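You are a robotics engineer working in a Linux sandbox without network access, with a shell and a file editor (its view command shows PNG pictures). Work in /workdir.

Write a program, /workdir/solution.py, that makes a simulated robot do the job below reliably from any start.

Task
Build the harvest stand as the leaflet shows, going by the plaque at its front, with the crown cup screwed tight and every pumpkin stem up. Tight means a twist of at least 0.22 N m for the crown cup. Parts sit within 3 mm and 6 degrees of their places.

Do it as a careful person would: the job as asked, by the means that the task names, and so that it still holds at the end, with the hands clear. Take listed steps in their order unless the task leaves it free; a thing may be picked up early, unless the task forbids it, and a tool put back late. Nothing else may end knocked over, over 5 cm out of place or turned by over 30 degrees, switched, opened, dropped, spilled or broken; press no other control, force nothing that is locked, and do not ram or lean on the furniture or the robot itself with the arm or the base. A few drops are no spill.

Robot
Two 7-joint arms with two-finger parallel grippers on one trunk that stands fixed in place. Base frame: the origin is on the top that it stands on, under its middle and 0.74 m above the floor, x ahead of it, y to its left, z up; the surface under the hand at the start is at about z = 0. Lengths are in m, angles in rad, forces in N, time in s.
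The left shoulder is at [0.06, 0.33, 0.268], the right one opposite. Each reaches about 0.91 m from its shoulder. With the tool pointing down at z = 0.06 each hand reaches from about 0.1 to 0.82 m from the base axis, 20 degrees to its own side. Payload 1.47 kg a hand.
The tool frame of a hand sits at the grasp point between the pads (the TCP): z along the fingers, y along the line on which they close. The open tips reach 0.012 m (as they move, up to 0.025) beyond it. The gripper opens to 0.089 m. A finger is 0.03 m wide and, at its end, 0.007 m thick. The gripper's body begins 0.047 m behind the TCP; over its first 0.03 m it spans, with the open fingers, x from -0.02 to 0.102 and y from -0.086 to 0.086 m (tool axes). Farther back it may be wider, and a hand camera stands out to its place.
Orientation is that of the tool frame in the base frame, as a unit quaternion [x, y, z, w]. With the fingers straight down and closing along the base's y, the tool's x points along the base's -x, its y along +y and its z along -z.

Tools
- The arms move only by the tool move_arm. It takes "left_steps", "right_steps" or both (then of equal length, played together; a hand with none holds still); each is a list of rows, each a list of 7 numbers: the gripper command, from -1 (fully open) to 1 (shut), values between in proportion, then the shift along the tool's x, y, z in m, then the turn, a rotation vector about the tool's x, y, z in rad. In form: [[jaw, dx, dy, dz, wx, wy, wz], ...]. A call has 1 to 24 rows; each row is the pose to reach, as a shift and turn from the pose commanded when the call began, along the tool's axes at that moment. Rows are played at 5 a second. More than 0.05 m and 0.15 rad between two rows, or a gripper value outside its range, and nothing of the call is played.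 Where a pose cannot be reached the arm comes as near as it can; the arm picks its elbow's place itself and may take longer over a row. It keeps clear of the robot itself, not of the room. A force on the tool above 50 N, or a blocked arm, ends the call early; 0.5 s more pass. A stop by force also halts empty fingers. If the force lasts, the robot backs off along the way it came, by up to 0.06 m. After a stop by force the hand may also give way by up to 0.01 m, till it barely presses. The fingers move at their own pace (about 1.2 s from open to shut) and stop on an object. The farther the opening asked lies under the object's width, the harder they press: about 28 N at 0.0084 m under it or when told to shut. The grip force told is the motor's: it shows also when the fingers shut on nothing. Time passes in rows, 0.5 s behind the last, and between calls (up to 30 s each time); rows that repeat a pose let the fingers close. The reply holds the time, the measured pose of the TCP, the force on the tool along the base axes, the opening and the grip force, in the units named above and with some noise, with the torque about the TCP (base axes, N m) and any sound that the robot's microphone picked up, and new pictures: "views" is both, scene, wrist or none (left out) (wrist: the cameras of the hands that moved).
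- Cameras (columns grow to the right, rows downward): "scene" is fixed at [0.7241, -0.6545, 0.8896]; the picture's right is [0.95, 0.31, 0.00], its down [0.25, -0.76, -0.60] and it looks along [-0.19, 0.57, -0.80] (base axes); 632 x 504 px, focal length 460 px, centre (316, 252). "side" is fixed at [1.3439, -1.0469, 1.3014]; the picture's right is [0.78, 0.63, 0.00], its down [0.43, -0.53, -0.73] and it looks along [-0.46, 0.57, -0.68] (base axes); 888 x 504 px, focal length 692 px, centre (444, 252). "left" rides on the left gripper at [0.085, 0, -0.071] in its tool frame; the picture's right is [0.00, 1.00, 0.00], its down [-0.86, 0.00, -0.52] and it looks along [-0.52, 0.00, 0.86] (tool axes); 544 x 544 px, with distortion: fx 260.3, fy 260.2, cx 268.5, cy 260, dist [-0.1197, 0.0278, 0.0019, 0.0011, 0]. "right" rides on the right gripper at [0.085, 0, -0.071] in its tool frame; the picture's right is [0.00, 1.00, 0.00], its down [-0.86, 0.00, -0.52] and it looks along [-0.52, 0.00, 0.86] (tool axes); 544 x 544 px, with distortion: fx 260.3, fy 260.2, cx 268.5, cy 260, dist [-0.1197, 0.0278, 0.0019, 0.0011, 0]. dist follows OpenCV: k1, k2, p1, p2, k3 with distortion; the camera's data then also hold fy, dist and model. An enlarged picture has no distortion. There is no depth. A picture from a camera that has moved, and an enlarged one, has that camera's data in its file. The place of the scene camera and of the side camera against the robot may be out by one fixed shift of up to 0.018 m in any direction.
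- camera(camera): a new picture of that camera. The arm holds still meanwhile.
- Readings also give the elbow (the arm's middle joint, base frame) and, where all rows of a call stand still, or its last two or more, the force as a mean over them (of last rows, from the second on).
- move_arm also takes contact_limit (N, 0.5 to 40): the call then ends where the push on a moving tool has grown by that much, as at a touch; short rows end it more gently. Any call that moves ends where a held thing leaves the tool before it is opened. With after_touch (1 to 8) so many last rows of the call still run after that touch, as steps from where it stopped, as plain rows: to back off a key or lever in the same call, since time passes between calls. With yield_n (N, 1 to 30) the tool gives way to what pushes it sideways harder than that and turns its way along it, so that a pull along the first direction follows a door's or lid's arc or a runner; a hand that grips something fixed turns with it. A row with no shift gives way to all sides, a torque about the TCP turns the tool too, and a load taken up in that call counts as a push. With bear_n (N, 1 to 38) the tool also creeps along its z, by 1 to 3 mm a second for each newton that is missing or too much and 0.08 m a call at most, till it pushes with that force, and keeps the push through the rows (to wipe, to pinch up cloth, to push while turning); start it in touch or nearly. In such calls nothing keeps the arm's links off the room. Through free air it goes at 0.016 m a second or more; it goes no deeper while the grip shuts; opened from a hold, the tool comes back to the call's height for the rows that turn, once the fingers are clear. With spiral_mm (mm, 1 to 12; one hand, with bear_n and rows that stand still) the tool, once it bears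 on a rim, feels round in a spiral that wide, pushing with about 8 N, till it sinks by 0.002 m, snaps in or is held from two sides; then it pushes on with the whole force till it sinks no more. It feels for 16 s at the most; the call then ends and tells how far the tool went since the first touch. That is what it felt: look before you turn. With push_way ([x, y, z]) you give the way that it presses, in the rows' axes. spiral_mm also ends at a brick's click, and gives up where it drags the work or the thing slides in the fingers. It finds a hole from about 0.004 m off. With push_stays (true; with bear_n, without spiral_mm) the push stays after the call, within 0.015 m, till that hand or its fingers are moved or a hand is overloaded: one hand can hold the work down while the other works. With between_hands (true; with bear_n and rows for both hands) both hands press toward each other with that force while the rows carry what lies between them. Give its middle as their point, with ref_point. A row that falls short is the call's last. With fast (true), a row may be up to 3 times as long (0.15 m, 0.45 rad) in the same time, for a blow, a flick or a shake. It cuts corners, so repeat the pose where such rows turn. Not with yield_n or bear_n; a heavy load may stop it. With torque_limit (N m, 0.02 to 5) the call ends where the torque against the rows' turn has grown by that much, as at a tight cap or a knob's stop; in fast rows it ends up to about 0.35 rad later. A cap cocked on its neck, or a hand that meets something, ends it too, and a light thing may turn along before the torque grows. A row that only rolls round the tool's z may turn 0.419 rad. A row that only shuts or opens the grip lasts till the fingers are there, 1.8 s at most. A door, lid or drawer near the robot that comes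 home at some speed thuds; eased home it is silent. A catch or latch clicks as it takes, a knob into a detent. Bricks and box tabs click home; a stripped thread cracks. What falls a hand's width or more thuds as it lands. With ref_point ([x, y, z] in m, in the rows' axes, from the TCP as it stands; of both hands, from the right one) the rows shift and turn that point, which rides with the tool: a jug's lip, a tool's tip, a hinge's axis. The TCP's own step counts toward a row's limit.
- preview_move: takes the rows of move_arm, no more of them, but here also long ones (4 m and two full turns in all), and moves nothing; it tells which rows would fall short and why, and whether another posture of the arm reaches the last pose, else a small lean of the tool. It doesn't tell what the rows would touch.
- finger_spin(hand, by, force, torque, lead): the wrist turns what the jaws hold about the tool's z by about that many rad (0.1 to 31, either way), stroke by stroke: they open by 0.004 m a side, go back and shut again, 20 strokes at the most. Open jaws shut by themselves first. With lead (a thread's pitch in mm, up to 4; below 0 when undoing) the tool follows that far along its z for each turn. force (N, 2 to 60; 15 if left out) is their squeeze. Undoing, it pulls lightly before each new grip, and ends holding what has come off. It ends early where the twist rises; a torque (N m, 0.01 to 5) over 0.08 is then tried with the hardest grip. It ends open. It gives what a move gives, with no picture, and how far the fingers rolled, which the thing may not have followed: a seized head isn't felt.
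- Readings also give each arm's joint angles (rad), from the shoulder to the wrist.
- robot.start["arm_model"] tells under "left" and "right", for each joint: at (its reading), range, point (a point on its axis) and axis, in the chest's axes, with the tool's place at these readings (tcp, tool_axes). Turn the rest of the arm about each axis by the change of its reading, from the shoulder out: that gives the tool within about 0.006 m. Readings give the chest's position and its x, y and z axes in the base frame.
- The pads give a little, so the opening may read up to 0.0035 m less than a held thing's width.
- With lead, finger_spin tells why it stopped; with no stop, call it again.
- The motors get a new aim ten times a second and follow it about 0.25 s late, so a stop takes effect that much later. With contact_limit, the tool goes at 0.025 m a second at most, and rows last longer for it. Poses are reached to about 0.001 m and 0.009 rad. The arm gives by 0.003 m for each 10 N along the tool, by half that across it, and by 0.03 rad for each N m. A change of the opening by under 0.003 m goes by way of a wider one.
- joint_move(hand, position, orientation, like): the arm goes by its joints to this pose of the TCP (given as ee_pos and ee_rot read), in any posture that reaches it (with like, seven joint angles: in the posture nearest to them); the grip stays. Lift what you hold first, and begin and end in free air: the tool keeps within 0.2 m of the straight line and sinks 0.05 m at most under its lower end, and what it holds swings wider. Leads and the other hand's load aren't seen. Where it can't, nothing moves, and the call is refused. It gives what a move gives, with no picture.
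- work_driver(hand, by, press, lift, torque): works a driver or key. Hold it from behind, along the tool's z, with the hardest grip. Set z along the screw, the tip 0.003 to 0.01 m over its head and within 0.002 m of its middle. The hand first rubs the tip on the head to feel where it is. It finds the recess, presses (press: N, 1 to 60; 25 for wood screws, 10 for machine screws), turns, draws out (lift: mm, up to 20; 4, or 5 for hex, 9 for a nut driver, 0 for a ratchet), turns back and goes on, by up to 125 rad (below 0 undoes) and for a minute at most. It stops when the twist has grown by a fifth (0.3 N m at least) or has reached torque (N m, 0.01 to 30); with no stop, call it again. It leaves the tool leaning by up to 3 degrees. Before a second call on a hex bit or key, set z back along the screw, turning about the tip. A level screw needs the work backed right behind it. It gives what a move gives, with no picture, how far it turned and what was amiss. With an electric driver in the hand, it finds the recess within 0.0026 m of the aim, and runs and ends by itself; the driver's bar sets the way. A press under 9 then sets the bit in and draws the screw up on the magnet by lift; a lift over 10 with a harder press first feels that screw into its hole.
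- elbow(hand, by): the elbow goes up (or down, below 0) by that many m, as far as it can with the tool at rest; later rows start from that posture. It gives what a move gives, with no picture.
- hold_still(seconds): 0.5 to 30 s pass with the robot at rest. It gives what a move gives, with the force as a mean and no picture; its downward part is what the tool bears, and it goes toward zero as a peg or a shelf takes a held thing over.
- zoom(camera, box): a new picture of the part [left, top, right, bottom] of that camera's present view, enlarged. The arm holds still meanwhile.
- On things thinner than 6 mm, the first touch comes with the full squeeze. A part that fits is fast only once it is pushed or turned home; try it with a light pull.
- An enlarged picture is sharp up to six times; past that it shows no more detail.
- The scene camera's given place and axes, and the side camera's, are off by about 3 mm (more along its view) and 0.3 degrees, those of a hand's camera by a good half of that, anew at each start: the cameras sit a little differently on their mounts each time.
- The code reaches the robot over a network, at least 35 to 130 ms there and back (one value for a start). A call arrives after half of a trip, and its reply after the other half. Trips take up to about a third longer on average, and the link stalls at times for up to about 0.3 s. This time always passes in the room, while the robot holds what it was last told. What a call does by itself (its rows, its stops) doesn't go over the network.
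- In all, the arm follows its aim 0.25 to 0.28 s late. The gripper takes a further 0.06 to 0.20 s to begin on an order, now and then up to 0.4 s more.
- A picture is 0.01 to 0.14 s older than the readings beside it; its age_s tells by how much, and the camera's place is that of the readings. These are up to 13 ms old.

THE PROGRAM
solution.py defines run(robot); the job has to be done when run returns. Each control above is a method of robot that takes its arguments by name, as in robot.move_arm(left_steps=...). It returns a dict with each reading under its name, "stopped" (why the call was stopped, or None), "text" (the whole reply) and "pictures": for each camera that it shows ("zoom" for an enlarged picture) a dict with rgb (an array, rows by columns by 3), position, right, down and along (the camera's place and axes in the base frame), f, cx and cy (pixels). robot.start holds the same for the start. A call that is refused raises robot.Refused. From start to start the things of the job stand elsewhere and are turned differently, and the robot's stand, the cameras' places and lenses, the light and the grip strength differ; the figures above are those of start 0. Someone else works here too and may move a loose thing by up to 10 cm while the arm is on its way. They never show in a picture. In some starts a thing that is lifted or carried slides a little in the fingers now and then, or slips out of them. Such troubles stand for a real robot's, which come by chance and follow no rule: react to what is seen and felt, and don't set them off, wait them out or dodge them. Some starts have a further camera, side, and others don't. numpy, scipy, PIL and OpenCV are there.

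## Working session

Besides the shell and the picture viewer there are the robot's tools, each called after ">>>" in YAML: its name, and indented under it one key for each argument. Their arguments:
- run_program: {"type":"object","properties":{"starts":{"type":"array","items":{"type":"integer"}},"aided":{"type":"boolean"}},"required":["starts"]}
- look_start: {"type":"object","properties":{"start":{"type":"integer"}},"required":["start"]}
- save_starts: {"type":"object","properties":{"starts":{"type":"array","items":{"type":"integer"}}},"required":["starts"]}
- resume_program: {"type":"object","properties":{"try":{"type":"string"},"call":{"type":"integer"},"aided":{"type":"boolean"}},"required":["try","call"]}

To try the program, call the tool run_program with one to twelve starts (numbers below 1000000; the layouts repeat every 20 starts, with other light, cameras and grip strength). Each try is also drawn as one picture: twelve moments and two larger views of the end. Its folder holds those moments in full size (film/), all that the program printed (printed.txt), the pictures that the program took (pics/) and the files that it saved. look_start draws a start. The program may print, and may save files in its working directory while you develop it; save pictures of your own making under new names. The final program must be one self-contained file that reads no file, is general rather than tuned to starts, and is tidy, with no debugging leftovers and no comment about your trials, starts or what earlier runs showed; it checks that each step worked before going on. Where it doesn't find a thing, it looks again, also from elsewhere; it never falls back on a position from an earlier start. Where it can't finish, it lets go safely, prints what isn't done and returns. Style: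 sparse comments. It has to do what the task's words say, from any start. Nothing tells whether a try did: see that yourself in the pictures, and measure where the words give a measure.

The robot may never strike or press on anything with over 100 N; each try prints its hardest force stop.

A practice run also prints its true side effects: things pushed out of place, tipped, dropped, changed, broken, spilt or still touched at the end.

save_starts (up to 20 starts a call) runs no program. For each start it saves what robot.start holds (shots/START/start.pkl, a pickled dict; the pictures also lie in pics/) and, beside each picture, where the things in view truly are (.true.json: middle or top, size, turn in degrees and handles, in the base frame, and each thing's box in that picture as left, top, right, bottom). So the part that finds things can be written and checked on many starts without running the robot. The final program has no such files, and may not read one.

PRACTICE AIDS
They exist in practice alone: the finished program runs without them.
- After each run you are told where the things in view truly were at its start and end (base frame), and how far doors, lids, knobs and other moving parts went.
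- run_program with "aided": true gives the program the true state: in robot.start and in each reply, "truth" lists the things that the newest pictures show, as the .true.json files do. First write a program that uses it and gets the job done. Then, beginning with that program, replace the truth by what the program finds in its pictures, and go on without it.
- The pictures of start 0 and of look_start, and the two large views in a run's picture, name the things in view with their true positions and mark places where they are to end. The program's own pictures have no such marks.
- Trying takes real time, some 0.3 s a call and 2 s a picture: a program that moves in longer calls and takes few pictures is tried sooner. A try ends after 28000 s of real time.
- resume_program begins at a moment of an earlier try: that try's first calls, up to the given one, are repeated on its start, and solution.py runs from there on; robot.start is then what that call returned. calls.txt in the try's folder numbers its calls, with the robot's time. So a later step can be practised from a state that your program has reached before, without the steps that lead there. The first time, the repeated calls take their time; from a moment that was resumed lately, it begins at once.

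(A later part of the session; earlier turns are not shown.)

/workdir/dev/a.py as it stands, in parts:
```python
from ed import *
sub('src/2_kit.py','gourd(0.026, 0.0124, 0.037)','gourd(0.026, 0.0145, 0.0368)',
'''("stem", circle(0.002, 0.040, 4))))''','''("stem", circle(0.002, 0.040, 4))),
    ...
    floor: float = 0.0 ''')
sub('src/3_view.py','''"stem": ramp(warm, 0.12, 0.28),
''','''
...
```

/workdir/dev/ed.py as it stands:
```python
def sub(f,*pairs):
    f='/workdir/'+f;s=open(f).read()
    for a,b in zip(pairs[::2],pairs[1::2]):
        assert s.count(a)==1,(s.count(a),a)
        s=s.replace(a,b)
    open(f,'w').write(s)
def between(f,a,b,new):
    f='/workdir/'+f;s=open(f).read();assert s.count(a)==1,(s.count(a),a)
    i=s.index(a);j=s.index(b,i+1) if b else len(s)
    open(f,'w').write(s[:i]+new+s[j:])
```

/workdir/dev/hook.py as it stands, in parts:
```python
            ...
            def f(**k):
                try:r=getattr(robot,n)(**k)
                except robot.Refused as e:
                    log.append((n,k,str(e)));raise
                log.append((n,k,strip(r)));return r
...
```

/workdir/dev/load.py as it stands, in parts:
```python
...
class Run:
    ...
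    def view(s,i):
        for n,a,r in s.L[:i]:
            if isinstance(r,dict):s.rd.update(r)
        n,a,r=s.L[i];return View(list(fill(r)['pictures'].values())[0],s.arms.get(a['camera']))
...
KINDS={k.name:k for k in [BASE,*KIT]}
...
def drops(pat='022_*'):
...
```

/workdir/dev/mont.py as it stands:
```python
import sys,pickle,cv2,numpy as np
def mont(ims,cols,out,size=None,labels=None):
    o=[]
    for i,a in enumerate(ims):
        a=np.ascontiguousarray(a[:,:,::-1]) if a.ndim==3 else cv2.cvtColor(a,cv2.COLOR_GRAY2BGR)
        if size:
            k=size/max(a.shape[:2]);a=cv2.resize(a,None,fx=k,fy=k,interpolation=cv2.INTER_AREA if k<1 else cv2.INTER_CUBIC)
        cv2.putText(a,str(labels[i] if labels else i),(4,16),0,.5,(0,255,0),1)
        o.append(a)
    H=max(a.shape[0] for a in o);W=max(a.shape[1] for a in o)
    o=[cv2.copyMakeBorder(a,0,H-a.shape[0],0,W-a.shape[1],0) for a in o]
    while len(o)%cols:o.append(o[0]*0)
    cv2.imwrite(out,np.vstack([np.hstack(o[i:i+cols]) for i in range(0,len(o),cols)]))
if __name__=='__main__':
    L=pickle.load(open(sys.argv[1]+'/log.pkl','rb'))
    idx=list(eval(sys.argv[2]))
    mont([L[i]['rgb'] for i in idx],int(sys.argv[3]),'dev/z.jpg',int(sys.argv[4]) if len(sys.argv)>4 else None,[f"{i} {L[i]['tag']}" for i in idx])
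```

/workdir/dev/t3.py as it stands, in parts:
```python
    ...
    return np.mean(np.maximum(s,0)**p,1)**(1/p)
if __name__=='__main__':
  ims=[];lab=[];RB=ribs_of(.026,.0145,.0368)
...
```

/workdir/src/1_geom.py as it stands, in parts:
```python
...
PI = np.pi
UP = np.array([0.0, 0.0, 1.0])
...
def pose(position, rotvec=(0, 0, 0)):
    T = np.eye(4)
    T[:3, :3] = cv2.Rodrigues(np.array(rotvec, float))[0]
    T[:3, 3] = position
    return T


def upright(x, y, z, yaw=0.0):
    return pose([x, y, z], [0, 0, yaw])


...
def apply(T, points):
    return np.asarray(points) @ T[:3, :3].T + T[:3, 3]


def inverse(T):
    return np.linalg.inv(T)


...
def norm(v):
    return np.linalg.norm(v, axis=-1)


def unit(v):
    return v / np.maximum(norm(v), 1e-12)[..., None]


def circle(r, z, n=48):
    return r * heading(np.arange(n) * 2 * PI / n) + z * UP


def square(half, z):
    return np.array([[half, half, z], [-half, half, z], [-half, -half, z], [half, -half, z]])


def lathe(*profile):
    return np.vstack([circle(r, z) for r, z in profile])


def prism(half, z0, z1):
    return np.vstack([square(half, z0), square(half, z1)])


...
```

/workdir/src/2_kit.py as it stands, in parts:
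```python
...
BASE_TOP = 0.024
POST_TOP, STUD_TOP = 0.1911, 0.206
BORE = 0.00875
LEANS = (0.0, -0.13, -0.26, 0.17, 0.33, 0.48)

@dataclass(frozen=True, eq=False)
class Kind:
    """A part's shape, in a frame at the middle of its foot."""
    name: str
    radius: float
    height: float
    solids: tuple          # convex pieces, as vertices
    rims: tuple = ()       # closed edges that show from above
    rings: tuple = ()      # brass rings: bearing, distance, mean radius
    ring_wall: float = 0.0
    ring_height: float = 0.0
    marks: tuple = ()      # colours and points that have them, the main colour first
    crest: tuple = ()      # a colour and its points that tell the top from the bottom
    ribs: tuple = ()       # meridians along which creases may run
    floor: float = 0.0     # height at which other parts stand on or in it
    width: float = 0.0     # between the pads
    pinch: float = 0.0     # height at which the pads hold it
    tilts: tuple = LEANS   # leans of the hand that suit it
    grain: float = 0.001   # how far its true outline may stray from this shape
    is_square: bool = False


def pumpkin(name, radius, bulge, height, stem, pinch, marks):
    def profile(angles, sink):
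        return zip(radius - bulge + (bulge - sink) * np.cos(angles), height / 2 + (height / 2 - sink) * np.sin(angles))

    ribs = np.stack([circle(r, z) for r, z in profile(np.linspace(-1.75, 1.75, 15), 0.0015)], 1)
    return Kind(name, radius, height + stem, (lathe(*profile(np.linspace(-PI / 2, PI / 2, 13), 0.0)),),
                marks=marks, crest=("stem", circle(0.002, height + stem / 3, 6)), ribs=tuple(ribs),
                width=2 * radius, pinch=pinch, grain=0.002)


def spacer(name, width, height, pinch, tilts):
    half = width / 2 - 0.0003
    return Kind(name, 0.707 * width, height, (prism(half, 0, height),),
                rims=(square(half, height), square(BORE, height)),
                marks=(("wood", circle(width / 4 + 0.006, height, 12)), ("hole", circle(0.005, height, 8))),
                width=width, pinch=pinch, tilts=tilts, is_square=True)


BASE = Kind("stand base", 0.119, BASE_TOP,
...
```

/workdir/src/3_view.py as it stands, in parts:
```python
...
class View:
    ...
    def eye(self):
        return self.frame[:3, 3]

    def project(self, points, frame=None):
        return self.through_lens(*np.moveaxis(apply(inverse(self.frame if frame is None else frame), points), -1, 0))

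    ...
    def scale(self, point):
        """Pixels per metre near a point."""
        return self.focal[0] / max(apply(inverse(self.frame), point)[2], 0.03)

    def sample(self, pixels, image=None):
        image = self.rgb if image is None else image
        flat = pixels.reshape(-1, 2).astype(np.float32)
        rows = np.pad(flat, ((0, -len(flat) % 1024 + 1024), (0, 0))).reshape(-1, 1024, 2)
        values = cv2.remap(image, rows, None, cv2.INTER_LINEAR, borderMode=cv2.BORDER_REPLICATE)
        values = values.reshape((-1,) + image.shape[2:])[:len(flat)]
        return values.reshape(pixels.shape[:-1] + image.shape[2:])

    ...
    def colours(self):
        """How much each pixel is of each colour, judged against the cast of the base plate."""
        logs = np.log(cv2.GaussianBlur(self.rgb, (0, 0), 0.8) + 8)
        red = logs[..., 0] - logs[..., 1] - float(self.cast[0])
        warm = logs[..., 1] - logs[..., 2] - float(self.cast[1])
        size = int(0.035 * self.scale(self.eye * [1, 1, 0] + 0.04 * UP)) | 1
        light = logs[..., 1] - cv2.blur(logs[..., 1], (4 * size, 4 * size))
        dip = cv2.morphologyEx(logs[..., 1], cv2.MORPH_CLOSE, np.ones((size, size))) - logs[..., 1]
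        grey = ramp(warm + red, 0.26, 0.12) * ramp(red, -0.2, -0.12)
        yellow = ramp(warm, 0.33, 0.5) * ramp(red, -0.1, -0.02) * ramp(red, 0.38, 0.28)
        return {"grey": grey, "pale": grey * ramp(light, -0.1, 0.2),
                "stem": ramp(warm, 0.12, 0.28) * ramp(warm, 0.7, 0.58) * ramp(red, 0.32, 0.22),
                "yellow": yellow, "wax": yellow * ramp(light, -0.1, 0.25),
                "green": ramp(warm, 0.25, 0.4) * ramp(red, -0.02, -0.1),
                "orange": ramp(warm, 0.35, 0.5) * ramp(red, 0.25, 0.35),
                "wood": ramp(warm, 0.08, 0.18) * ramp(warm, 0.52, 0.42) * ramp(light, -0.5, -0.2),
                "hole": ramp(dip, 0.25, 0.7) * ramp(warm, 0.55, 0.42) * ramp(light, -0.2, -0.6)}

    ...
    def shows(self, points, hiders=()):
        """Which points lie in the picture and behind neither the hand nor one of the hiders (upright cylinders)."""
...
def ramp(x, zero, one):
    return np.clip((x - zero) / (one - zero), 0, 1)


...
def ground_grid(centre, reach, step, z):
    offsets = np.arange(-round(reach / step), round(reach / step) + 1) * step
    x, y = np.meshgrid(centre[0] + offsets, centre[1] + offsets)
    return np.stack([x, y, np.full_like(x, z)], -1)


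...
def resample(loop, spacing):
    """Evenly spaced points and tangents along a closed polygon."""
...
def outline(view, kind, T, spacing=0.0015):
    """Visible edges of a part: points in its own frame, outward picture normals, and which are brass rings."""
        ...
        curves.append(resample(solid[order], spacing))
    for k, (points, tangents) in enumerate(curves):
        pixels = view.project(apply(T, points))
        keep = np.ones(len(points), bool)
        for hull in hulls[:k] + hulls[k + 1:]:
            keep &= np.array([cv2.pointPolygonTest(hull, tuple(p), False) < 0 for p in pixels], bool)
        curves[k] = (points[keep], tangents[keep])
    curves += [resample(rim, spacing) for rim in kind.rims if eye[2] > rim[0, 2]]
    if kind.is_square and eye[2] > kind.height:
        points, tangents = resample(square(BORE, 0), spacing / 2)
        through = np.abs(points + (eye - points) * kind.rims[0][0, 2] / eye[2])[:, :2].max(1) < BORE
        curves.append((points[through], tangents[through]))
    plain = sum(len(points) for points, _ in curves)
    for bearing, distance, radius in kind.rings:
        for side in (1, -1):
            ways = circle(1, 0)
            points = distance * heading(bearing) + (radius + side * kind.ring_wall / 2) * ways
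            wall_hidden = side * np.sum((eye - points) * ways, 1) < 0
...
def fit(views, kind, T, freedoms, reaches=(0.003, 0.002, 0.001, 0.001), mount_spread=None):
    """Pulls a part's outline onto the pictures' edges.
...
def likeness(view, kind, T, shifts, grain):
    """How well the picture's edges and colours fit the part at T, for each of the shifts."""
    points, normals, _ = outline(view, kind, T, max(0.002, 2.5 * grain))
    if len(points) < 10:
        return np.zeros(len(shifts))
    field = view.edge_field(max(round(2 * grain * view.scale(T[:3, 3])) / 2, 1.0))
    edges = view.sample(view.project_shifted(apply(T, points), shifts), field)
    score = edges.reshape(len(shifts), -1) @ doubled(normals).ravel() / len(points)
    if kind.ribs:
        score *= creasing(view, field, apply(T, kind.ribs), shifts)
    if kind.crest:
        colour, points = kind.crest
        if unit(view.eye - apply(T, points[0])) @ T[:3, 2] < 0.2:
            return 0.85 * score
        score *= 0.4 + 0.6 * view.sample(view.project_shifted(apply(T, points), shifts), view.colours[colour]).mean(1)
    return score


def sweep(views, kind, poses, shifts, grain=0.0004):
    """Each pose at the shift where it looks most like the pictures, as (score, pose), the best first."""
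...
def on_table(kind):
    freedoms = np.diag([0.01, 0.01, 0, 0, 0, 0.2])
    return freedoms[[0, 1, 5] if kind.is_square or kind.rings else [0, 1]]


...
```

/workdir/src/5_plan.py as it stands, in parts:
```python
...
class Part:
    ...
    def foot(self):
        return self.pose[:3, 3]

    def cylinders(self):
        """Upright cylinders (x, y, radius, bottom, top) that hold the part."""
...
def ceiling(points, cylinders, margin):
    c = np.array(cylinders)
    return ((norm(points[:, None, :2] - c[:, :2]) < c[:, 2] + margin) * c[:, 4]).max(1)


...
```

View /workdir/dev/z.jpg

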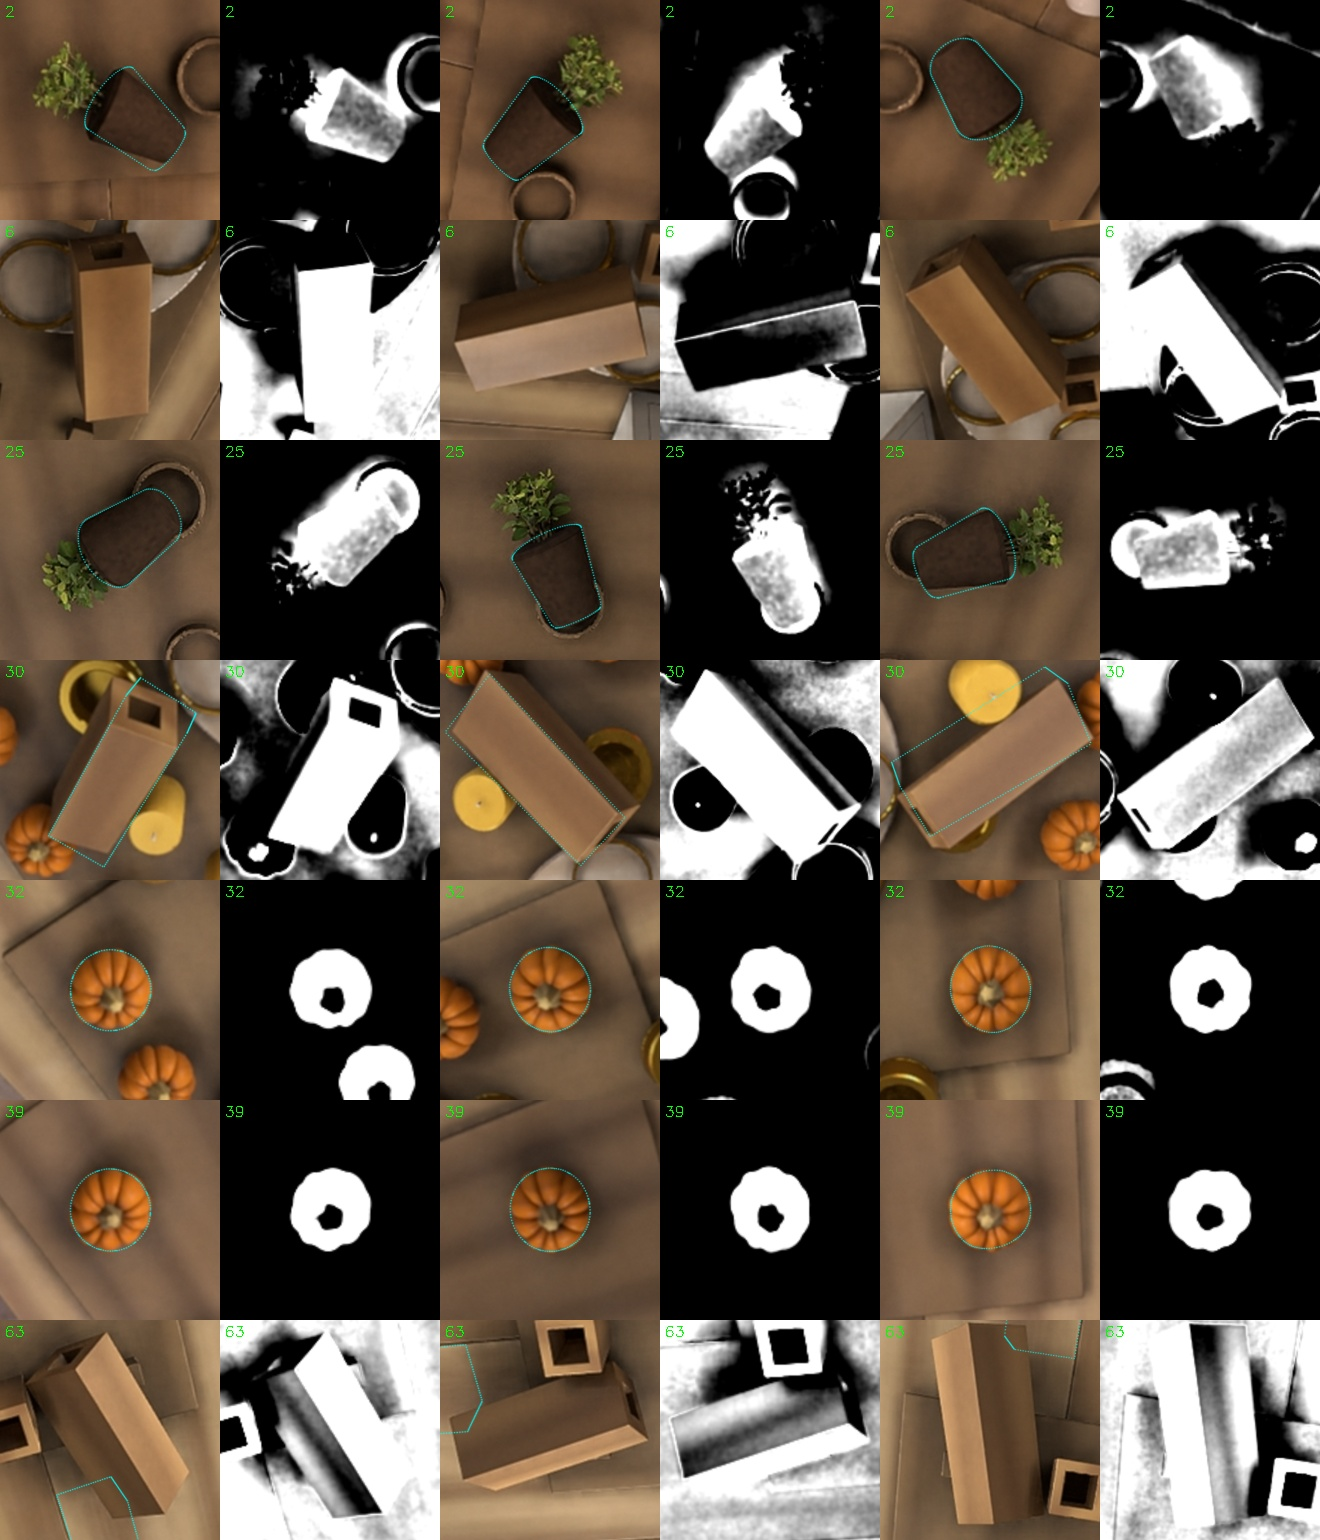

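```bash
cd /workdir/dev; cat > e.py <<'E'
from ed import *
between('src/2_kit.py','@dataclass(frozen',None,'''@dataclass(frozen=True, eq=False)
class Kind:
    """A part's shape, in a frame at the middle of its foot."""
    name: str
    radius: float
    height: float
    solids: tuple          # convex pieces, as vertices
    skin: str = "grey"     # the colour that it has from all sides
    rims: tuple = ()       # closed edges that show from above
    soles: tuple = ()      # and from below
    rings: tuple = ()      # brass rings: bearing, distance, mean radius
    ring_wall: float = 0.0
    ring_height: float = 0.0
    marks: tuple = ()      # colours and points that have them when it stands, the main colour first
    crest: tuple = ()      # a colour at its top, its points, and the least cosine of the view that shows them
    ribs: tuple = ()       # meridians along which creases may run
    floor: float = 0.0     # height at which other parts stand on or in it
    width: float = 0.0     # between the pads
    pinch: float = 0.0     # height at which the pads hold it
    tilts: tuple = LEANS   # leans of the hand that suit it
    grain: float = 0.001   # how far its true outline may stray from this shape
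    is_square: bool = False

    @property
    def middle(self):
        return np.vstack(self.solids)[:, 2].max() / 2 * UP


def pumpkin(name, skin, radius, bulge, height, stem, pinch, marks):
    def profile(angles, sink):
        return zip(radius - bulge + (bulge - sink) * np.cos(angles), height / 2 + (height / 2 - sink) * np.sin(angles))

    ribs = np.stack([circle(r, z) for r, z in profile(np.linspace(-1.75, 1.75, 15), 0.0015)], 1)
    crest = "stem" if skin == "grey" else "not orange", circle(0.002, height + stem / 3, 6), 0.2
    return Kind(name, radius, height + stem, (lathe(*profile(np.linspace(-PI / 2, PI / 2, 13), 0.0)),), skin,
                marks=marks, crest=crest, ribs=tuple(ribs), width=2 * radius, pinch=pinch, grain=0.002)


def spacer(name, width, height, pinch, tilts):
    half = width / 2 - 0.0003
    return Kind(name, 0.707 * width, height, (prism(half, 0, height),), "brown",
                rims=(square(half, height), square(BORE, height)), soles=(square(half, 0), square(BORE, 0)),
                marks=(("wood", circle(width / 4 + 0.006, height, 12)), ("hole", circle(0.005, height, 8))),
                width=width, pinch=pinch, tilts=tilts, is_square=True)


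BASE = Kind("stand base", 0.119, BASE_TOP,
            (prism(0.00775, BASE_TOP, POST_TOP), lathe((0.00375, POST_TOP), (0.00375, 0.2052), (0.003, STUD_TOP))),
            rims=(circle(0.003, STUD_TOP),), floor=BASE_TOP, ring_wall=0.00245, ring_height=0.0056,
            rings=tuple((k * PI / 3, 0.085, 0.02195 if k % 2 else 0.02895) for k in range(6)))
POT = Kind("thumb pot", 0.026, 0.046,
           (lathe((0.0175, 0), (0.025, 0.0385)), lathe((0.026, 0.0385), (0.026, 0.045), (0.025, 0.046))),
           rims=(circle(0.0225, 0.046),), soles=(circle(0.0175, 0),), floor=0.005, width=0.052, pinch=0.040,
           marks=(("pale", circle(0.024, 0.045, 12)), ("grey", circle(0.007, 0.042, 8)),
                  ("grey", circle(0.002, 0.042, 4))))
PLUG = Kind("thyme plug", 0.021, 0.081, (lathe((0.0135, 0), (0.0147, 0.002), (0.0206, 0.0438)),), "dark",
            rims=(circle(0.0179, 0.0475), circle(0.0206, 0.0438)), width=0.0412, pinch=0.048,
            marks=(("green", circle(0.009, 0.072, 12)),), crest=("green", circle(0.011, 0.068, 24), -0.6))
WHITE = pumpkin("white pumpkin", "grey", 0.026, 0.0145, 0.0368, 0.006, 0.022,
                (("pale", circle(0.018, 0.028, 12)), ("stem", circle(0.002, 0.040, 4))))
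LONG = spacer("long spacer", 0.036, 0.095, 0.081, (0.7,))
DECK = Kind("round deck", 0.082, 0.012, (prism(0.0137, 0.008, 0.024),),
            rims=(square(0.0137, 0.024), square(BORE, 0.024)), floor=0.008, ring_wall=0.002, ring_height=0.0047,
            rings=tuple((k * PI / 2, 0.0545, 0.0247) for k in range(4)),
            width=0.028, pinch=0.0225, tilts=(0.5,), is_square=True)
CUP = Kind("candle cup", 0.0225, 0.022,
           (lathe((0.020, 0), (0.0223, 0.0036), (0.0223, 0.0205), (0.0213, 0.022)),), "yellow",
           rims=(circle(0.0167, 0.022), circle(0.0213, 0.022)), floor=0.004, width=0.045, pinch=0.020,
           marks=(("yellow", circle(0.0195, 0.021, 16)),))
CANDLE = Kind("candle", 0.015, 0.046,
              (lathe((0.0135, 0), (0.015, 0.0015), (0.015, 0.044), (0.0135, 0.046)),), "yellow",
              rims=(circle(0.0135, 0.046),), soles=(circle(0.0135, 0),), width=0.030, pinch=0.036,
              marks=(("yellow", circle(0.011, 0.015, 8)), ("wax", circle(0.010, 0.045, 8))))
ORANGE = pumpkin("orange pumpkin", "orange", 0.0218, 0.0098, 0.0307, 0.009, 0.023,
                 (("orange", circle(0.016, 0.020, 16)),))
SHORT = spacer("short spacer", 0.028, 0.050, 0.044, (0.0, 0.25, 0.5, 0.7))
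CROWN = Kind("crown cup", 0.0275, 0.031,
             (lathe((0.0133, 0), (0.0133, 0.015)), lathe((0.022, 0.015), (0.0271, 0.0205), (0.0271, 0.030))), "yellow",
             rims=(circle(0.0243, 0.031),), soles=(circle(0.0133, 0),), floor=0.0205, width=0.055, pinch=0.026,
             tilts=(0.0, 0.25, 0.5), marks=(("yellow", np.vstack([circle(0.025, 0.029, 16), circle(0.01, 0.029, 4)])),))
KIT = {DECK: 1, POT: 3, PLUG: 3, WHITE: 3, ORANGE: 3, CANDLE: 2, CROWN: 1, CUP: 2, LONG: 1, SHORT: 1}


''')
sub('src/3_view.py','''        return {"grey": grey, "pale": grey * ramp(light, -0.1, 0.2),
''','''        orange = ramp(warm, 0.35, 0.5) * ramp(red, 0.25, 0.35)
        return {"grey": grey, "pale": grey * ramp(light, -0.1, 0.2), "dark": ramp(light, -0.1, -0.4),
''','''"orange": ramp(warm, 0.35, 0.5) * ramp(red, 0.25, 0.35),''','''"orange": orange, "not orange": 1 - orange, "brown": ramp(red, 0.02, 0.1) * (1 - yellow) * (1 - orange),''',
'''    if kind.is_square and eye[2] > kind.height:
''','''    curves += [resample(sole, spacing) for sole in kind.soles if eye[2] < 0]
    if kind.is_square and T[2, 2] < 0.9:
        curves += [resample(np.array([corner, corner + kind.height * UP]), 2 * spacing)
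                   for corner in kind.solids[0][:4] if np.all(eye[:2] / corner[:2] > 1)]
    if kind.is_square and eye[2] > kind.height:
''','''        colour, points = kind.crest
        if unit(view.eye - apply(T, points[0])) @ T[:3, 2] < 0.2:
            return 0.85 * score
''','''        colour, points, least = kind.crest
        if unit(view.eye - apply(T, points[0])) @ T[:3, 2] < least:
            return 0.7 * score
''')
E
python3 e.py; cat > ff.py <<'E'
from load import *
def about(point,turn): return pose(point,turn)@pose(-point)
def attitudes(kind):
    out=[]
    for tilt in np.arange(5 if kind.is_square or kind is CANDLE else 9)*PI/8:
        n=max(round((22 if kind.is_square else 16)*np.sin(tilt)),1)
        out+=[upright(0,0,0,k*2*PI/n)@pose([0,0,0],[0,tilt,0])@upright(*-kind.middle,roll*PI/6) for k in range(n) for roll in range(1+2*kind.is_square)]
    return out
def skinmap(v,kind): return v.colours[kind.skin]
def middle(K):return K.middle
def skin(views,kind,pts):
    seen=np.array([v.shows(pts) for v in views])
    sc=np.array([v.sample(v.project(pts),cv2.GaussianBlur(v.colours[kind.skin],(0,0),.008*v.scale(pts.mean(0)))) for v in views])
    return np.where(seen,sc,1).min(0)*(seen.sum(0)>1)
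def rate(views,kind,T):
    sc=[]
    for v in views:
        p=outline(v,kind,T)[0]
        if len(p)<10:continue
        q=apply(T,kind.middle+np.vstack([k*(p-kind.middle) for k in(.55,.85)]))
        top=.9 if kind.rims and apply(inverse(T),v.eye)[2]<0 and not kind.soles else 1
        sc.append((likeness(v,kind,T,np.zeros((1,3)),.0005)[0]*top,v.sample(v.project(q),v.colours[kind.skin]).mean(),len(p)))
    sc=np.array(sc).reshape(-1,3)
    return (sc[:,:2].T@sc[:,2])/max(sc[:,2].sum(),1)
def cube(step): return np.array(list(product(np.arange(-2,3)*step,repeat=3)))
def find_any(views,kind,centre,reach,parts):
    cyl=np.array([c for p in parts for c in p.cylinders()])
    for v in views:v.hiders=[(x,y,r-.001,lo+.002,hi-.002) for x,y,r,lo,hi in cyl]
    pts=np.vstack([ground_grid(centre,reach,.004,z).reshape(-1,3) for z in np.arange(.013,.19,.008)])
    pts=pts[pts[:,2]<np.maximum(ceiling(pts,cyl[cyl[:,2]>.012],.02),.01)+.033]
    inside=((norm(pts[:,None,:2]-cyl[:,:2])<cyl[:,2]+.008)&(pts[:,2:]>cyl[:,3]-.008)&(pts[:,2:]<cyl[:,4]+.008)).any(1)
    pts=pts[~inside];s=skin(views,kind,pts);pts=pts[s>.3]
    tiles=np.floor(pts[:,:2]/.06).astype(int)@[1,1000];found=[];A=attitudes(kind)
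    showing=lambda c:[v for v in views if v.shows(c)]
    for t in np.unique(tiles):
        p=pts[tiles==t];c=p[norm(p-p.mean(0)).argmin()]
        found+=sweep(showing(c),kind,[pose(c)@a for a in A],p-c,.0015)[:6]
    for N,turn,step,grain in((48,.2,.002,.001),(16,.1,.001,.0007),(8,.05,.0005,.0005)):
        found.sort(key=lambda f:-f[0])
        turns=[about(kind.middle,turn*np.array(w)) for w in product((0,-1,1),(0,-1,1),(0,-1,1)[:1+2*kind.is_square])]
        found=[sweep(vs,kind,[T@w for w in turns],cube(step),grain)[0] for _,T in found[:N] if len(vs:=showing(apply(T,kind.middle)))>1]
    res=[]
    for s0,T in found:
        vs=showing(apply(T,kind.middle));a,b=rate(vs,kind,T)
        res.append((a*b,T,fit(vs,kind,T,.1*on_table(kind),(kind.grain*1.5,))[1] if vs else 0,a,len(vs),b))
    return sorted(res,key=lambda f:-f[0]),len(np.unique(tiles))
if __name__=='__main__':
    out={};par=int(sys.argv[1]);cv2.setNumThreads(1)
    if os.path.exists(f'ff{par}.pkl'):out=pickle.load(open(f'ff{par}.pkl','rb'))
    for n,e in enumerate(drops()):
        if n%2!=par or len(sys.argv)>2 and not any(a in e['kind'] for a in sys.argv[2:]):continue
        K=KINDS[e['kind']];views=[e['R'].view(i) for i in e['idx']];t0=time.time()
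        res,nt=find_any(views,K,e['c'],.18,[Part(KINDS[k],T) for k,T,_ in e['parts']]);out[n]=res
        t=e['true'];f=lambda r:'%.2f m%.2f l%.2f v%d sk%.2f %s t%d'%(r[0],r[2],r[3],r[4],r[5],np.round(apply(r[1],K.height/2*UP)*1000),np.degrees(np.arccos(np.clip(r[1][2,2],-1,1))))
        other=[r for r in res if norm(apply(r[1],middle(K))-apply(res[0][1],middle(K)))>.03]
        print(K.name.replace(' ','_'),n,'%.0fs'%(time.time()-t0),t and (np.round(np.array(t['centre'])*1000).astype(int).tolist(),t['tilt']),'|',res and f(res[0]),'|',other and f(other[0]),flush=True)
        pickle.dump(out,open(f'ff{par}.pkl','wb'))
E
cat > ff.sh <<'E'
export OMP_NUM_THREADS=1 OPENBLAS_NUM_THREADS=1; python3 ff.py 0 "$@" > o0 2>&1 & python3 ff.py 1 "$@" > o1 2>&1; wait; sort -k1,1 -k2n o0 o1 | tr -s ' '
E
sh ff.sh
```

```text
Still running in the background as job /tmp/bash_jobs.1000/a358078e5c40 (pid 4452).
```

```bash
cd /workdir; cat /tmp/bash_jobs.1000/a358078e5c40/stdout | tail -90; wc -l src/*.py dev/ff.py
```

```text
candle 9 2s ([942, -25, -725], 90) | 0.36 m0.51 l0.63 v3 sk0.56 [522. 229. 31.] t37 | 0.26 m0.44 l0.48 v3 sk0.54 [516. 86. 8.] t12
candle 14 5s ([542, -41, 150], 0) | 0.82 m0.91 l0.82 v3 sk0.99 [543. -40. 149.] t0 | []
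candle 18 4s ([559, -47, 150], 0) | 0.84 m0.93 l0.84 v3 sk0.99 [559. -47. 150.] t0 | 0.27 m0.48 l0.53 v3 sk0.51 [509. 11. 137.] t30
candle 19 3s None | 0.82 m0.75 l0.85 v3 sk0.97 [555. 151. 32.] t0 | 0.45 m0.63 l0.71 v2 sk0.63 [506. -1. 134.] t31
candle 37 4s ([492, 9, 154], 0) | 0.78 m0.86 l0.79 v3 sk0.98 [492. 9. 153.] t0 | 0.32 m0.56 l0.55 v2 sk0.58 [486. -98. 150.] t31
candle 38 5s None | 0.79 m0.81 l0.79 v3 sk0.99 [487. -97. 153.] t3 | 0.76 m0.82 l0.76 v3 sk0.99 [492. 8. 153.] t0
candle 44 4s ([538, 171, 23], 90) | 0.81 m0.95 l0.81 v3 sk1.00 [538. 171. 22.] t90 | []
candle 45 4s ([270, 183, 15], 90) | 0.81 m0.89 l0.81 v3 sk0.99 [670. 62. 16.] t95 | []
candle 50 4s ([487, 85, 26], 43) | 0.84 m0.89 l0.84 v3 sk0.99 [487. 86. 25.] t43 | 0.18 m0.38 l0.40 v3 sk0.46 [455. 14. 165.] t38
candle 51 4s None | 0.84 m0.87 l0.85 v3 sk0.99 [487. 86. 25.] t43 | 0.79 m0.84 l0.80 v3 sk1.00 [527. 84. 18.] t78
candle 66 4s ([553, -48, 43], 102) | 0.76 m0.72 l0.76 v3 sk1.00 [552. -49. 42.] t104 | 0.31 m0.34 l0.38 v3 sk0.82 [551. 77. 17.] t14
candle_cup 7 3s ([522, 47, 42], 0) | 0.58 m0.56 l0.74 v3 sk0.78 [522. 47. 39.] t0 | 0.23 m0.43 l0.47 v3 sk0.48 [528. 217. 38.] t135
candle_cup 8 6s ([522, 228, 19], 0) | 0.47 m0.88 l0.69 v3 sk0.68 [522. 46. 42.] t177 | 0.45 m0.72 l0.67 v3 sk0.67 [522. 228. 20.] t170
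candle_cup 13 4s ([486, 14, 138], 0) | 0.55 m0.70 l0.71 v3 sk0.78 [486. 14. 139.] t171 | []
candle_cup 17 3s ([507, 7, 138], 0) | 0.54 m0.89 l0.71 v3 sk0.75 [508. 7. 139.] t176 | []
candle_cup 31 3s ([527, 89, 16], 16) | 0.60 m0.75 l0.71 v3 sk0.85 [527. 90. 15.] t163 | []
candle_cup 43 3s ([505, 7, 138], 0) | 0.62 m0.65 l0.74 v3 sk0.83 [504. 7. 138.] t170 | []
candle_cup 49 5s ([456, -100, 138], 0) | 0.54 m0.56 l0.70 v3 sk0.77 [456. -99. 139.] t168 | 0.21 m0.34 l0.38 v3 sk0.56 [452. 10. 158.] t134
candle_cup 64 0s ([1383, 109, -729], 180) | [] | []
candle_cup 65 3s ([548, 80, 22], 93) | 0.64 m0.50 l0.67 v3 sk0.96 [549. 80. 22.] t90 | 0.07 m0.42 l0.39 v3 sk0.19 [521. 82. 8.] t101
crown_cup 12 4s None | 0.46 m0.65 l0.70 v3 sk0.65 [558. 63. 19.] t48 | []
crown_cup 16 4s None | 0.46 m0.82 l0.77 v3 sk0.60 [567. 85. 17.] t48 | 0.32 m0.50 l0.60 v3 sk0.54 [488. 15. 135.] t168
crown_cup 21 8s None | 0.64 m0.74 l0.78 v3 sk0.82 [609. 185. 20.] t2 | []
crown_cup 35 5s None | 0.55 m0.75 l0.76 v3 sk0.72 [568. 77. 16.] t47 | 0.28 m0.41 l0.50 v3 sk0.56 [521. 87. 6.] t166
crown_cup 41 7s None | 0.47 m0.73 l0.71 v3 sk0.66 [596. 107. 24.] t72 | 0.42 m0.37 l0.48 v3 sk0.86 [496. 4. 150.] t39
crown_cup 48 4s None | 0.78 m0.78 l0.81 v3 sk0.96 [598. 271. 20.] t2 | []
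crown_cup 55 6s None | 0.71 m0.77 l0.80 v3 sk0.88 [583. 306. 20.] t3 | []
crown_cup 68 4s None | 0.34 m0.49 l0.51 v3 sk0.68 [562. -42. 38.] t167 | []
long_spacer 6 65s ([361, 300, 37], 81) | 0.55 m0.89 l0.67 v3 sk0.82 [361. 300. 36.] t98 | []
long_spacer 30 63s ([543, 248, 43], 108) | 0.73 m0.85 l0.74 v3 sk0.99 [544. 249. 41.] t72 | 0.44 m0.43 l0.53 v2 sk0.84 [313. 55. 9.] t57
long_spacer 63 73s ([369, 386, 33], 90) | 0.72 m0.91 l0.73 v3 sk0.99 [369. 386. 31.] t91 | 0.45 m0.73 l0.48 v2 sk0.92 [560. 479. 15.] t35
orange_pumpkin 10 14s None | 0.84 m0.83 l0.88 v3 sk0.95 [571. 100. 22.] t30 | 0.38 m0.63 l0.87 v3 sk0.43 [513. 226. 18.] t61
orange_pumpkin 20 10s None | 0.80 m0.92 l0.81 v3 sk0.98 [632. 87. 16.] t116 | 0.15 m0.44 l0.27 v3 sk0.57 [595. 195. 58.] t40
orange_pumpkin 22 13s None | 0.86 m0.90 l0.87 v3 sk0.98 [629. 79. 19.] t62 | 0.73 m0.96 l0.75 v3 sk0.98 [605. 175. 43.] t103
orange_pumpkin 32 17s None | 0.40 m0.94 l0.41 v3 sk0.98 [596. 141. 21.] t132 | 0.18 m0.37 l0.51 v3 sk0.35 [539. 201. 39.] t78
orange_pumpkin 33 9s None | 0.33 m0.75 l0.35 v3 sk0.95 [596. 142. 24.] t95 | []
orange_pumpkin 36 16s None | 0.72 m0.85 l0.72 v3 sk1.00 [669. -61. 17.] t28 | []
orange_pumpkin 39 16s None | 0.42 m0.82 l0.42 v3 sk1.00 [596. 176. 22.] t128 | []
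orange_pumpkin 42 15s None | 0.78 m0.92 l0.83 v3 sk0.93 [600. 227. 28.] t35 | []
orange_pumpkin 46 9s None | 0.22 m0.70 l0.80 v3 sk0.27 [511. 8. 142.] t87 | 0.18 m0.62 l0.84 v2 sk0.22 [504. -92. 151.] t78
orange_pumpkin 52 16s None | 0.66 m0.85 l0.66 v3 sk0.99 [576. 84. 21.] t79 | 0.25 m0.64 l0.69 v2 sk0.37 [463. -96. 144.] t79
orange_pumpkin 53 17s None | 0.68 m0.94 l0.69 v2 sk0.99 [587. -1. 14.] t139 | 0.42 m0.75 l0.92 v2 sk0.46 [452. -94. 136.] t71
short_spacer 11 44s ([310, 176, 36], 42) | 0.61 m0.60 l0.62 v2 sk0.99 [320. 176. 49.] t11 | 0.45 m0.43 l0.45 v3 sk1.00 [456. 143. 7.] t77
short_spacer 15 51s ([501, 115, 22], 90) | 0.60 m0.74 l0.62 v3 sk0.97 [502. 115. 20.] t87 | 0.44 m0.68 l0.52 v2 sk0.84 [ 319. -117. 8.] t56
short_spacer 34 49s ([497, 66, 50], 2) | 0.65 m0.89 l0.66 v3 sk0.98 [498. 66. 48.] t2 | 0.40 m0.60 l0.51 v2 sk0.77 [ 318. -126. 8.] t48
short_spacer 40 63s ([416, 294, 22], 90) | 0.64 m0.66 l0.64 v3 sk1.00 [416. 294. 20.] t92 | []
short_spacer 47 64s ([431, 355, 33], 0) | 0.59 m0.96 l0.74 v3 sk0.80 [431. 355. 32.] t0 | []
short_spacer 54 63s ([432, 339, 33], 0) | 0.58 m0.91 l0.71 v3 sk0.82 [432. 339. 32.] t0 | []
short_spacer 67 59s ([458, 335, 22], 90) | 0.63 m0.75 l0.66 v3 sk0.94 [458. 334. 20.] t89 | 0.43 m0.42 l0.44 v3 sk0.98 [371. 362. 35.] t95
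thumb_pot 0 15s ([554, -168, 22], 81) | 0.75 m0.81 l0.75 v3 sk1.00 [ 554. -168. 21.] t78 | 0.58 m0.43 l0.64 v3 sk0.91 [ 439. -121. 32.] t143
thumb_pot 1 9s ([582, -460, 31], 0) | 0.85 m0.88 l0.85 v3 sk1.00 [ 581. -461. 30.] t2 | []
thumb_pot 23 18s ([320, -162, 22], 81) | 0.75 m0.82 l0.75 v3 sk1.00 [ 320. -160. 20.] t81 | 0.59 m0.43 l0.66 v3 sk0.90 [438. 30. 30.] t46
thumb_pot 56 18s ([519, 29, 47], 0) | 0.84 m0.97 l0.84 v3 sk1.00 [518. 28. 45.] t0 | 0.61 m0.52 l0.66 v3 sk0.92 [432. 30. 30.] t39
thumb_pot 57 18s ([441, -68, 45], 81) | 0.77 m0.93 l0.78 v3 sk0.99 [518. 28. 46.] t0 | 0.58 m0.47 l0.60 v3 sk0.96 [558. -42. 30.] t151
thyme_plug 2 12s ([541, -264, 28], 81) | 0.52 m0.69 l0.55 v3 sk0.95 [ 541. -265. 27.] t76 | 0.22 m0.63 l0.40 v3 sk0.54 [ 481. -280. -4.] t170
thyme_plug 3 13s ([408, -175, 19], 81) | 0.57 m0.66 l0.57 v3 sk1.00 [ 407. -176. 16.] t84 | 0.52 m0.84 l0.55 v3 sk0.94 [ 541. -265. 26.] t81
thyme_plug 4 13s ([575, -363, 28], 81) | 0.62 m0.94 l0.62 v3 sk1.00 [ 407. -175. 17.] t81 | 0.55 m0.65 l0.58 v3 sk0.94 [ 542. -263. 25.] t81
thyme_plug 24 11s ([506, -27, 45], 81) | 0.55 m0.71 l0.55 v3 sk1.00 [506. -26. 42.] t79 | 0.24 m0.59 l0.41 v3 sk0.59 [ 483. -247. -2.] t151
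thyme_plug 25 10s ([524, -322, 31], 96) | 0.49 m0.72 l0.49 v3 sk1.00 [ 525. -322. 28.] t104 | 0.23 m0.67 l0.43 v3 sk0.54 [ 483. -240. -6.] t168
thyme_plug 26 10s ([536, -204, 49], 0) | 0.55 m0.80 l0.55 v3 sk1.00 [506. -26. 42.] t82 | 0.51 m0.73 l0.51 v3 sk1.00 [ 524. -321. 29.] t95
thyme_plug 58 13s ([498, -22, 43], 81) | 0.59 m0.68 l0.59 v3 sk1.00 [497. -22. 42.] t81 | 0.22 m0.50 l0.43 v3 sk0.50 [527. 142. 22.] t146
thyme_plug 59 11s ([600, -116, 19], 81) | 0.60 m0.73 l0.60 v3 sk1.00 [ 601. -116. 18.] t84 | 0.12 m0.50 l0.41 v2 sk0.30 [ 526. -120. 60.] t162
thyme_plug 60 10s ([646, -473, 27], 82) | 0.64 m0.65 l0.65 v3 sk0.99 [ 646. -474. 25.] t87 | 0.28 m0.58 l0.44 v3 sk0.63 [ 500. -339. -3.] t167
white_pumpkin 5 48s ([433, -126, 46], 4) | 0.53 m0.77 l0.75 v3 sk0.71 [522. 27. 31.] t65 | 0.51 m0.76 l0.75 v3 sk0.68 [ 521. -116. 31.] t78
white_pumpkin 27 42s ([369, -139, 24], 31) | 0.58 m0.94 l0.66 v3 sk0.87 [ 370. -138. 24.] t24 | 0.53 m0.57 l0.65 v3 sk0.82 [558. -54. 37.] t98
white_pumpkin 28 53s ([452, 18, 47], 135) | 0.57 m0.71 l0.71 v3 sk0.80 [411. 172. 22.] t90 | 0.47 m0.66 l0.70 v3 sk0.67 [395. -41. 30.] t92
white_pumpkin 29 44s ([435, -195, 29], 0) | 0.58 m0.94 l0.66 v3 sk0.87 [ 370. -138. 24.] t26 | 0.55 m0.64 l0.65 v3 sk0.85 [559. -55. 35.] t95
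white_pumpkin 61 40s ([393, -239, 29], 0) | 0.62 m0.89 l0.67 v2 sk0.92 [563. -46. 39.] t28 | 0.61 m0.94 l0.66 v3 sk0.93 [ 392. -240. 29.] t6
white_pumpkin 62 42s ([440, -230, 29], 0) | 0.59 m0.93 l0.63 v3 sk0.94 [ 439. -230. 28.] t0 | 0.52 m0.69 l0.52 v3 sk0.99 [ 439. -125. 29.] t109
   97 src/1_geom.py
   92 src/2_kit.py
  430 src/3_view.py
  179 src/4_arm.py
   78 src/5_plan.py
  258 src/6_bench.py
  260 src/7_job.py
   57 dev/ff.py
 1451 total
```

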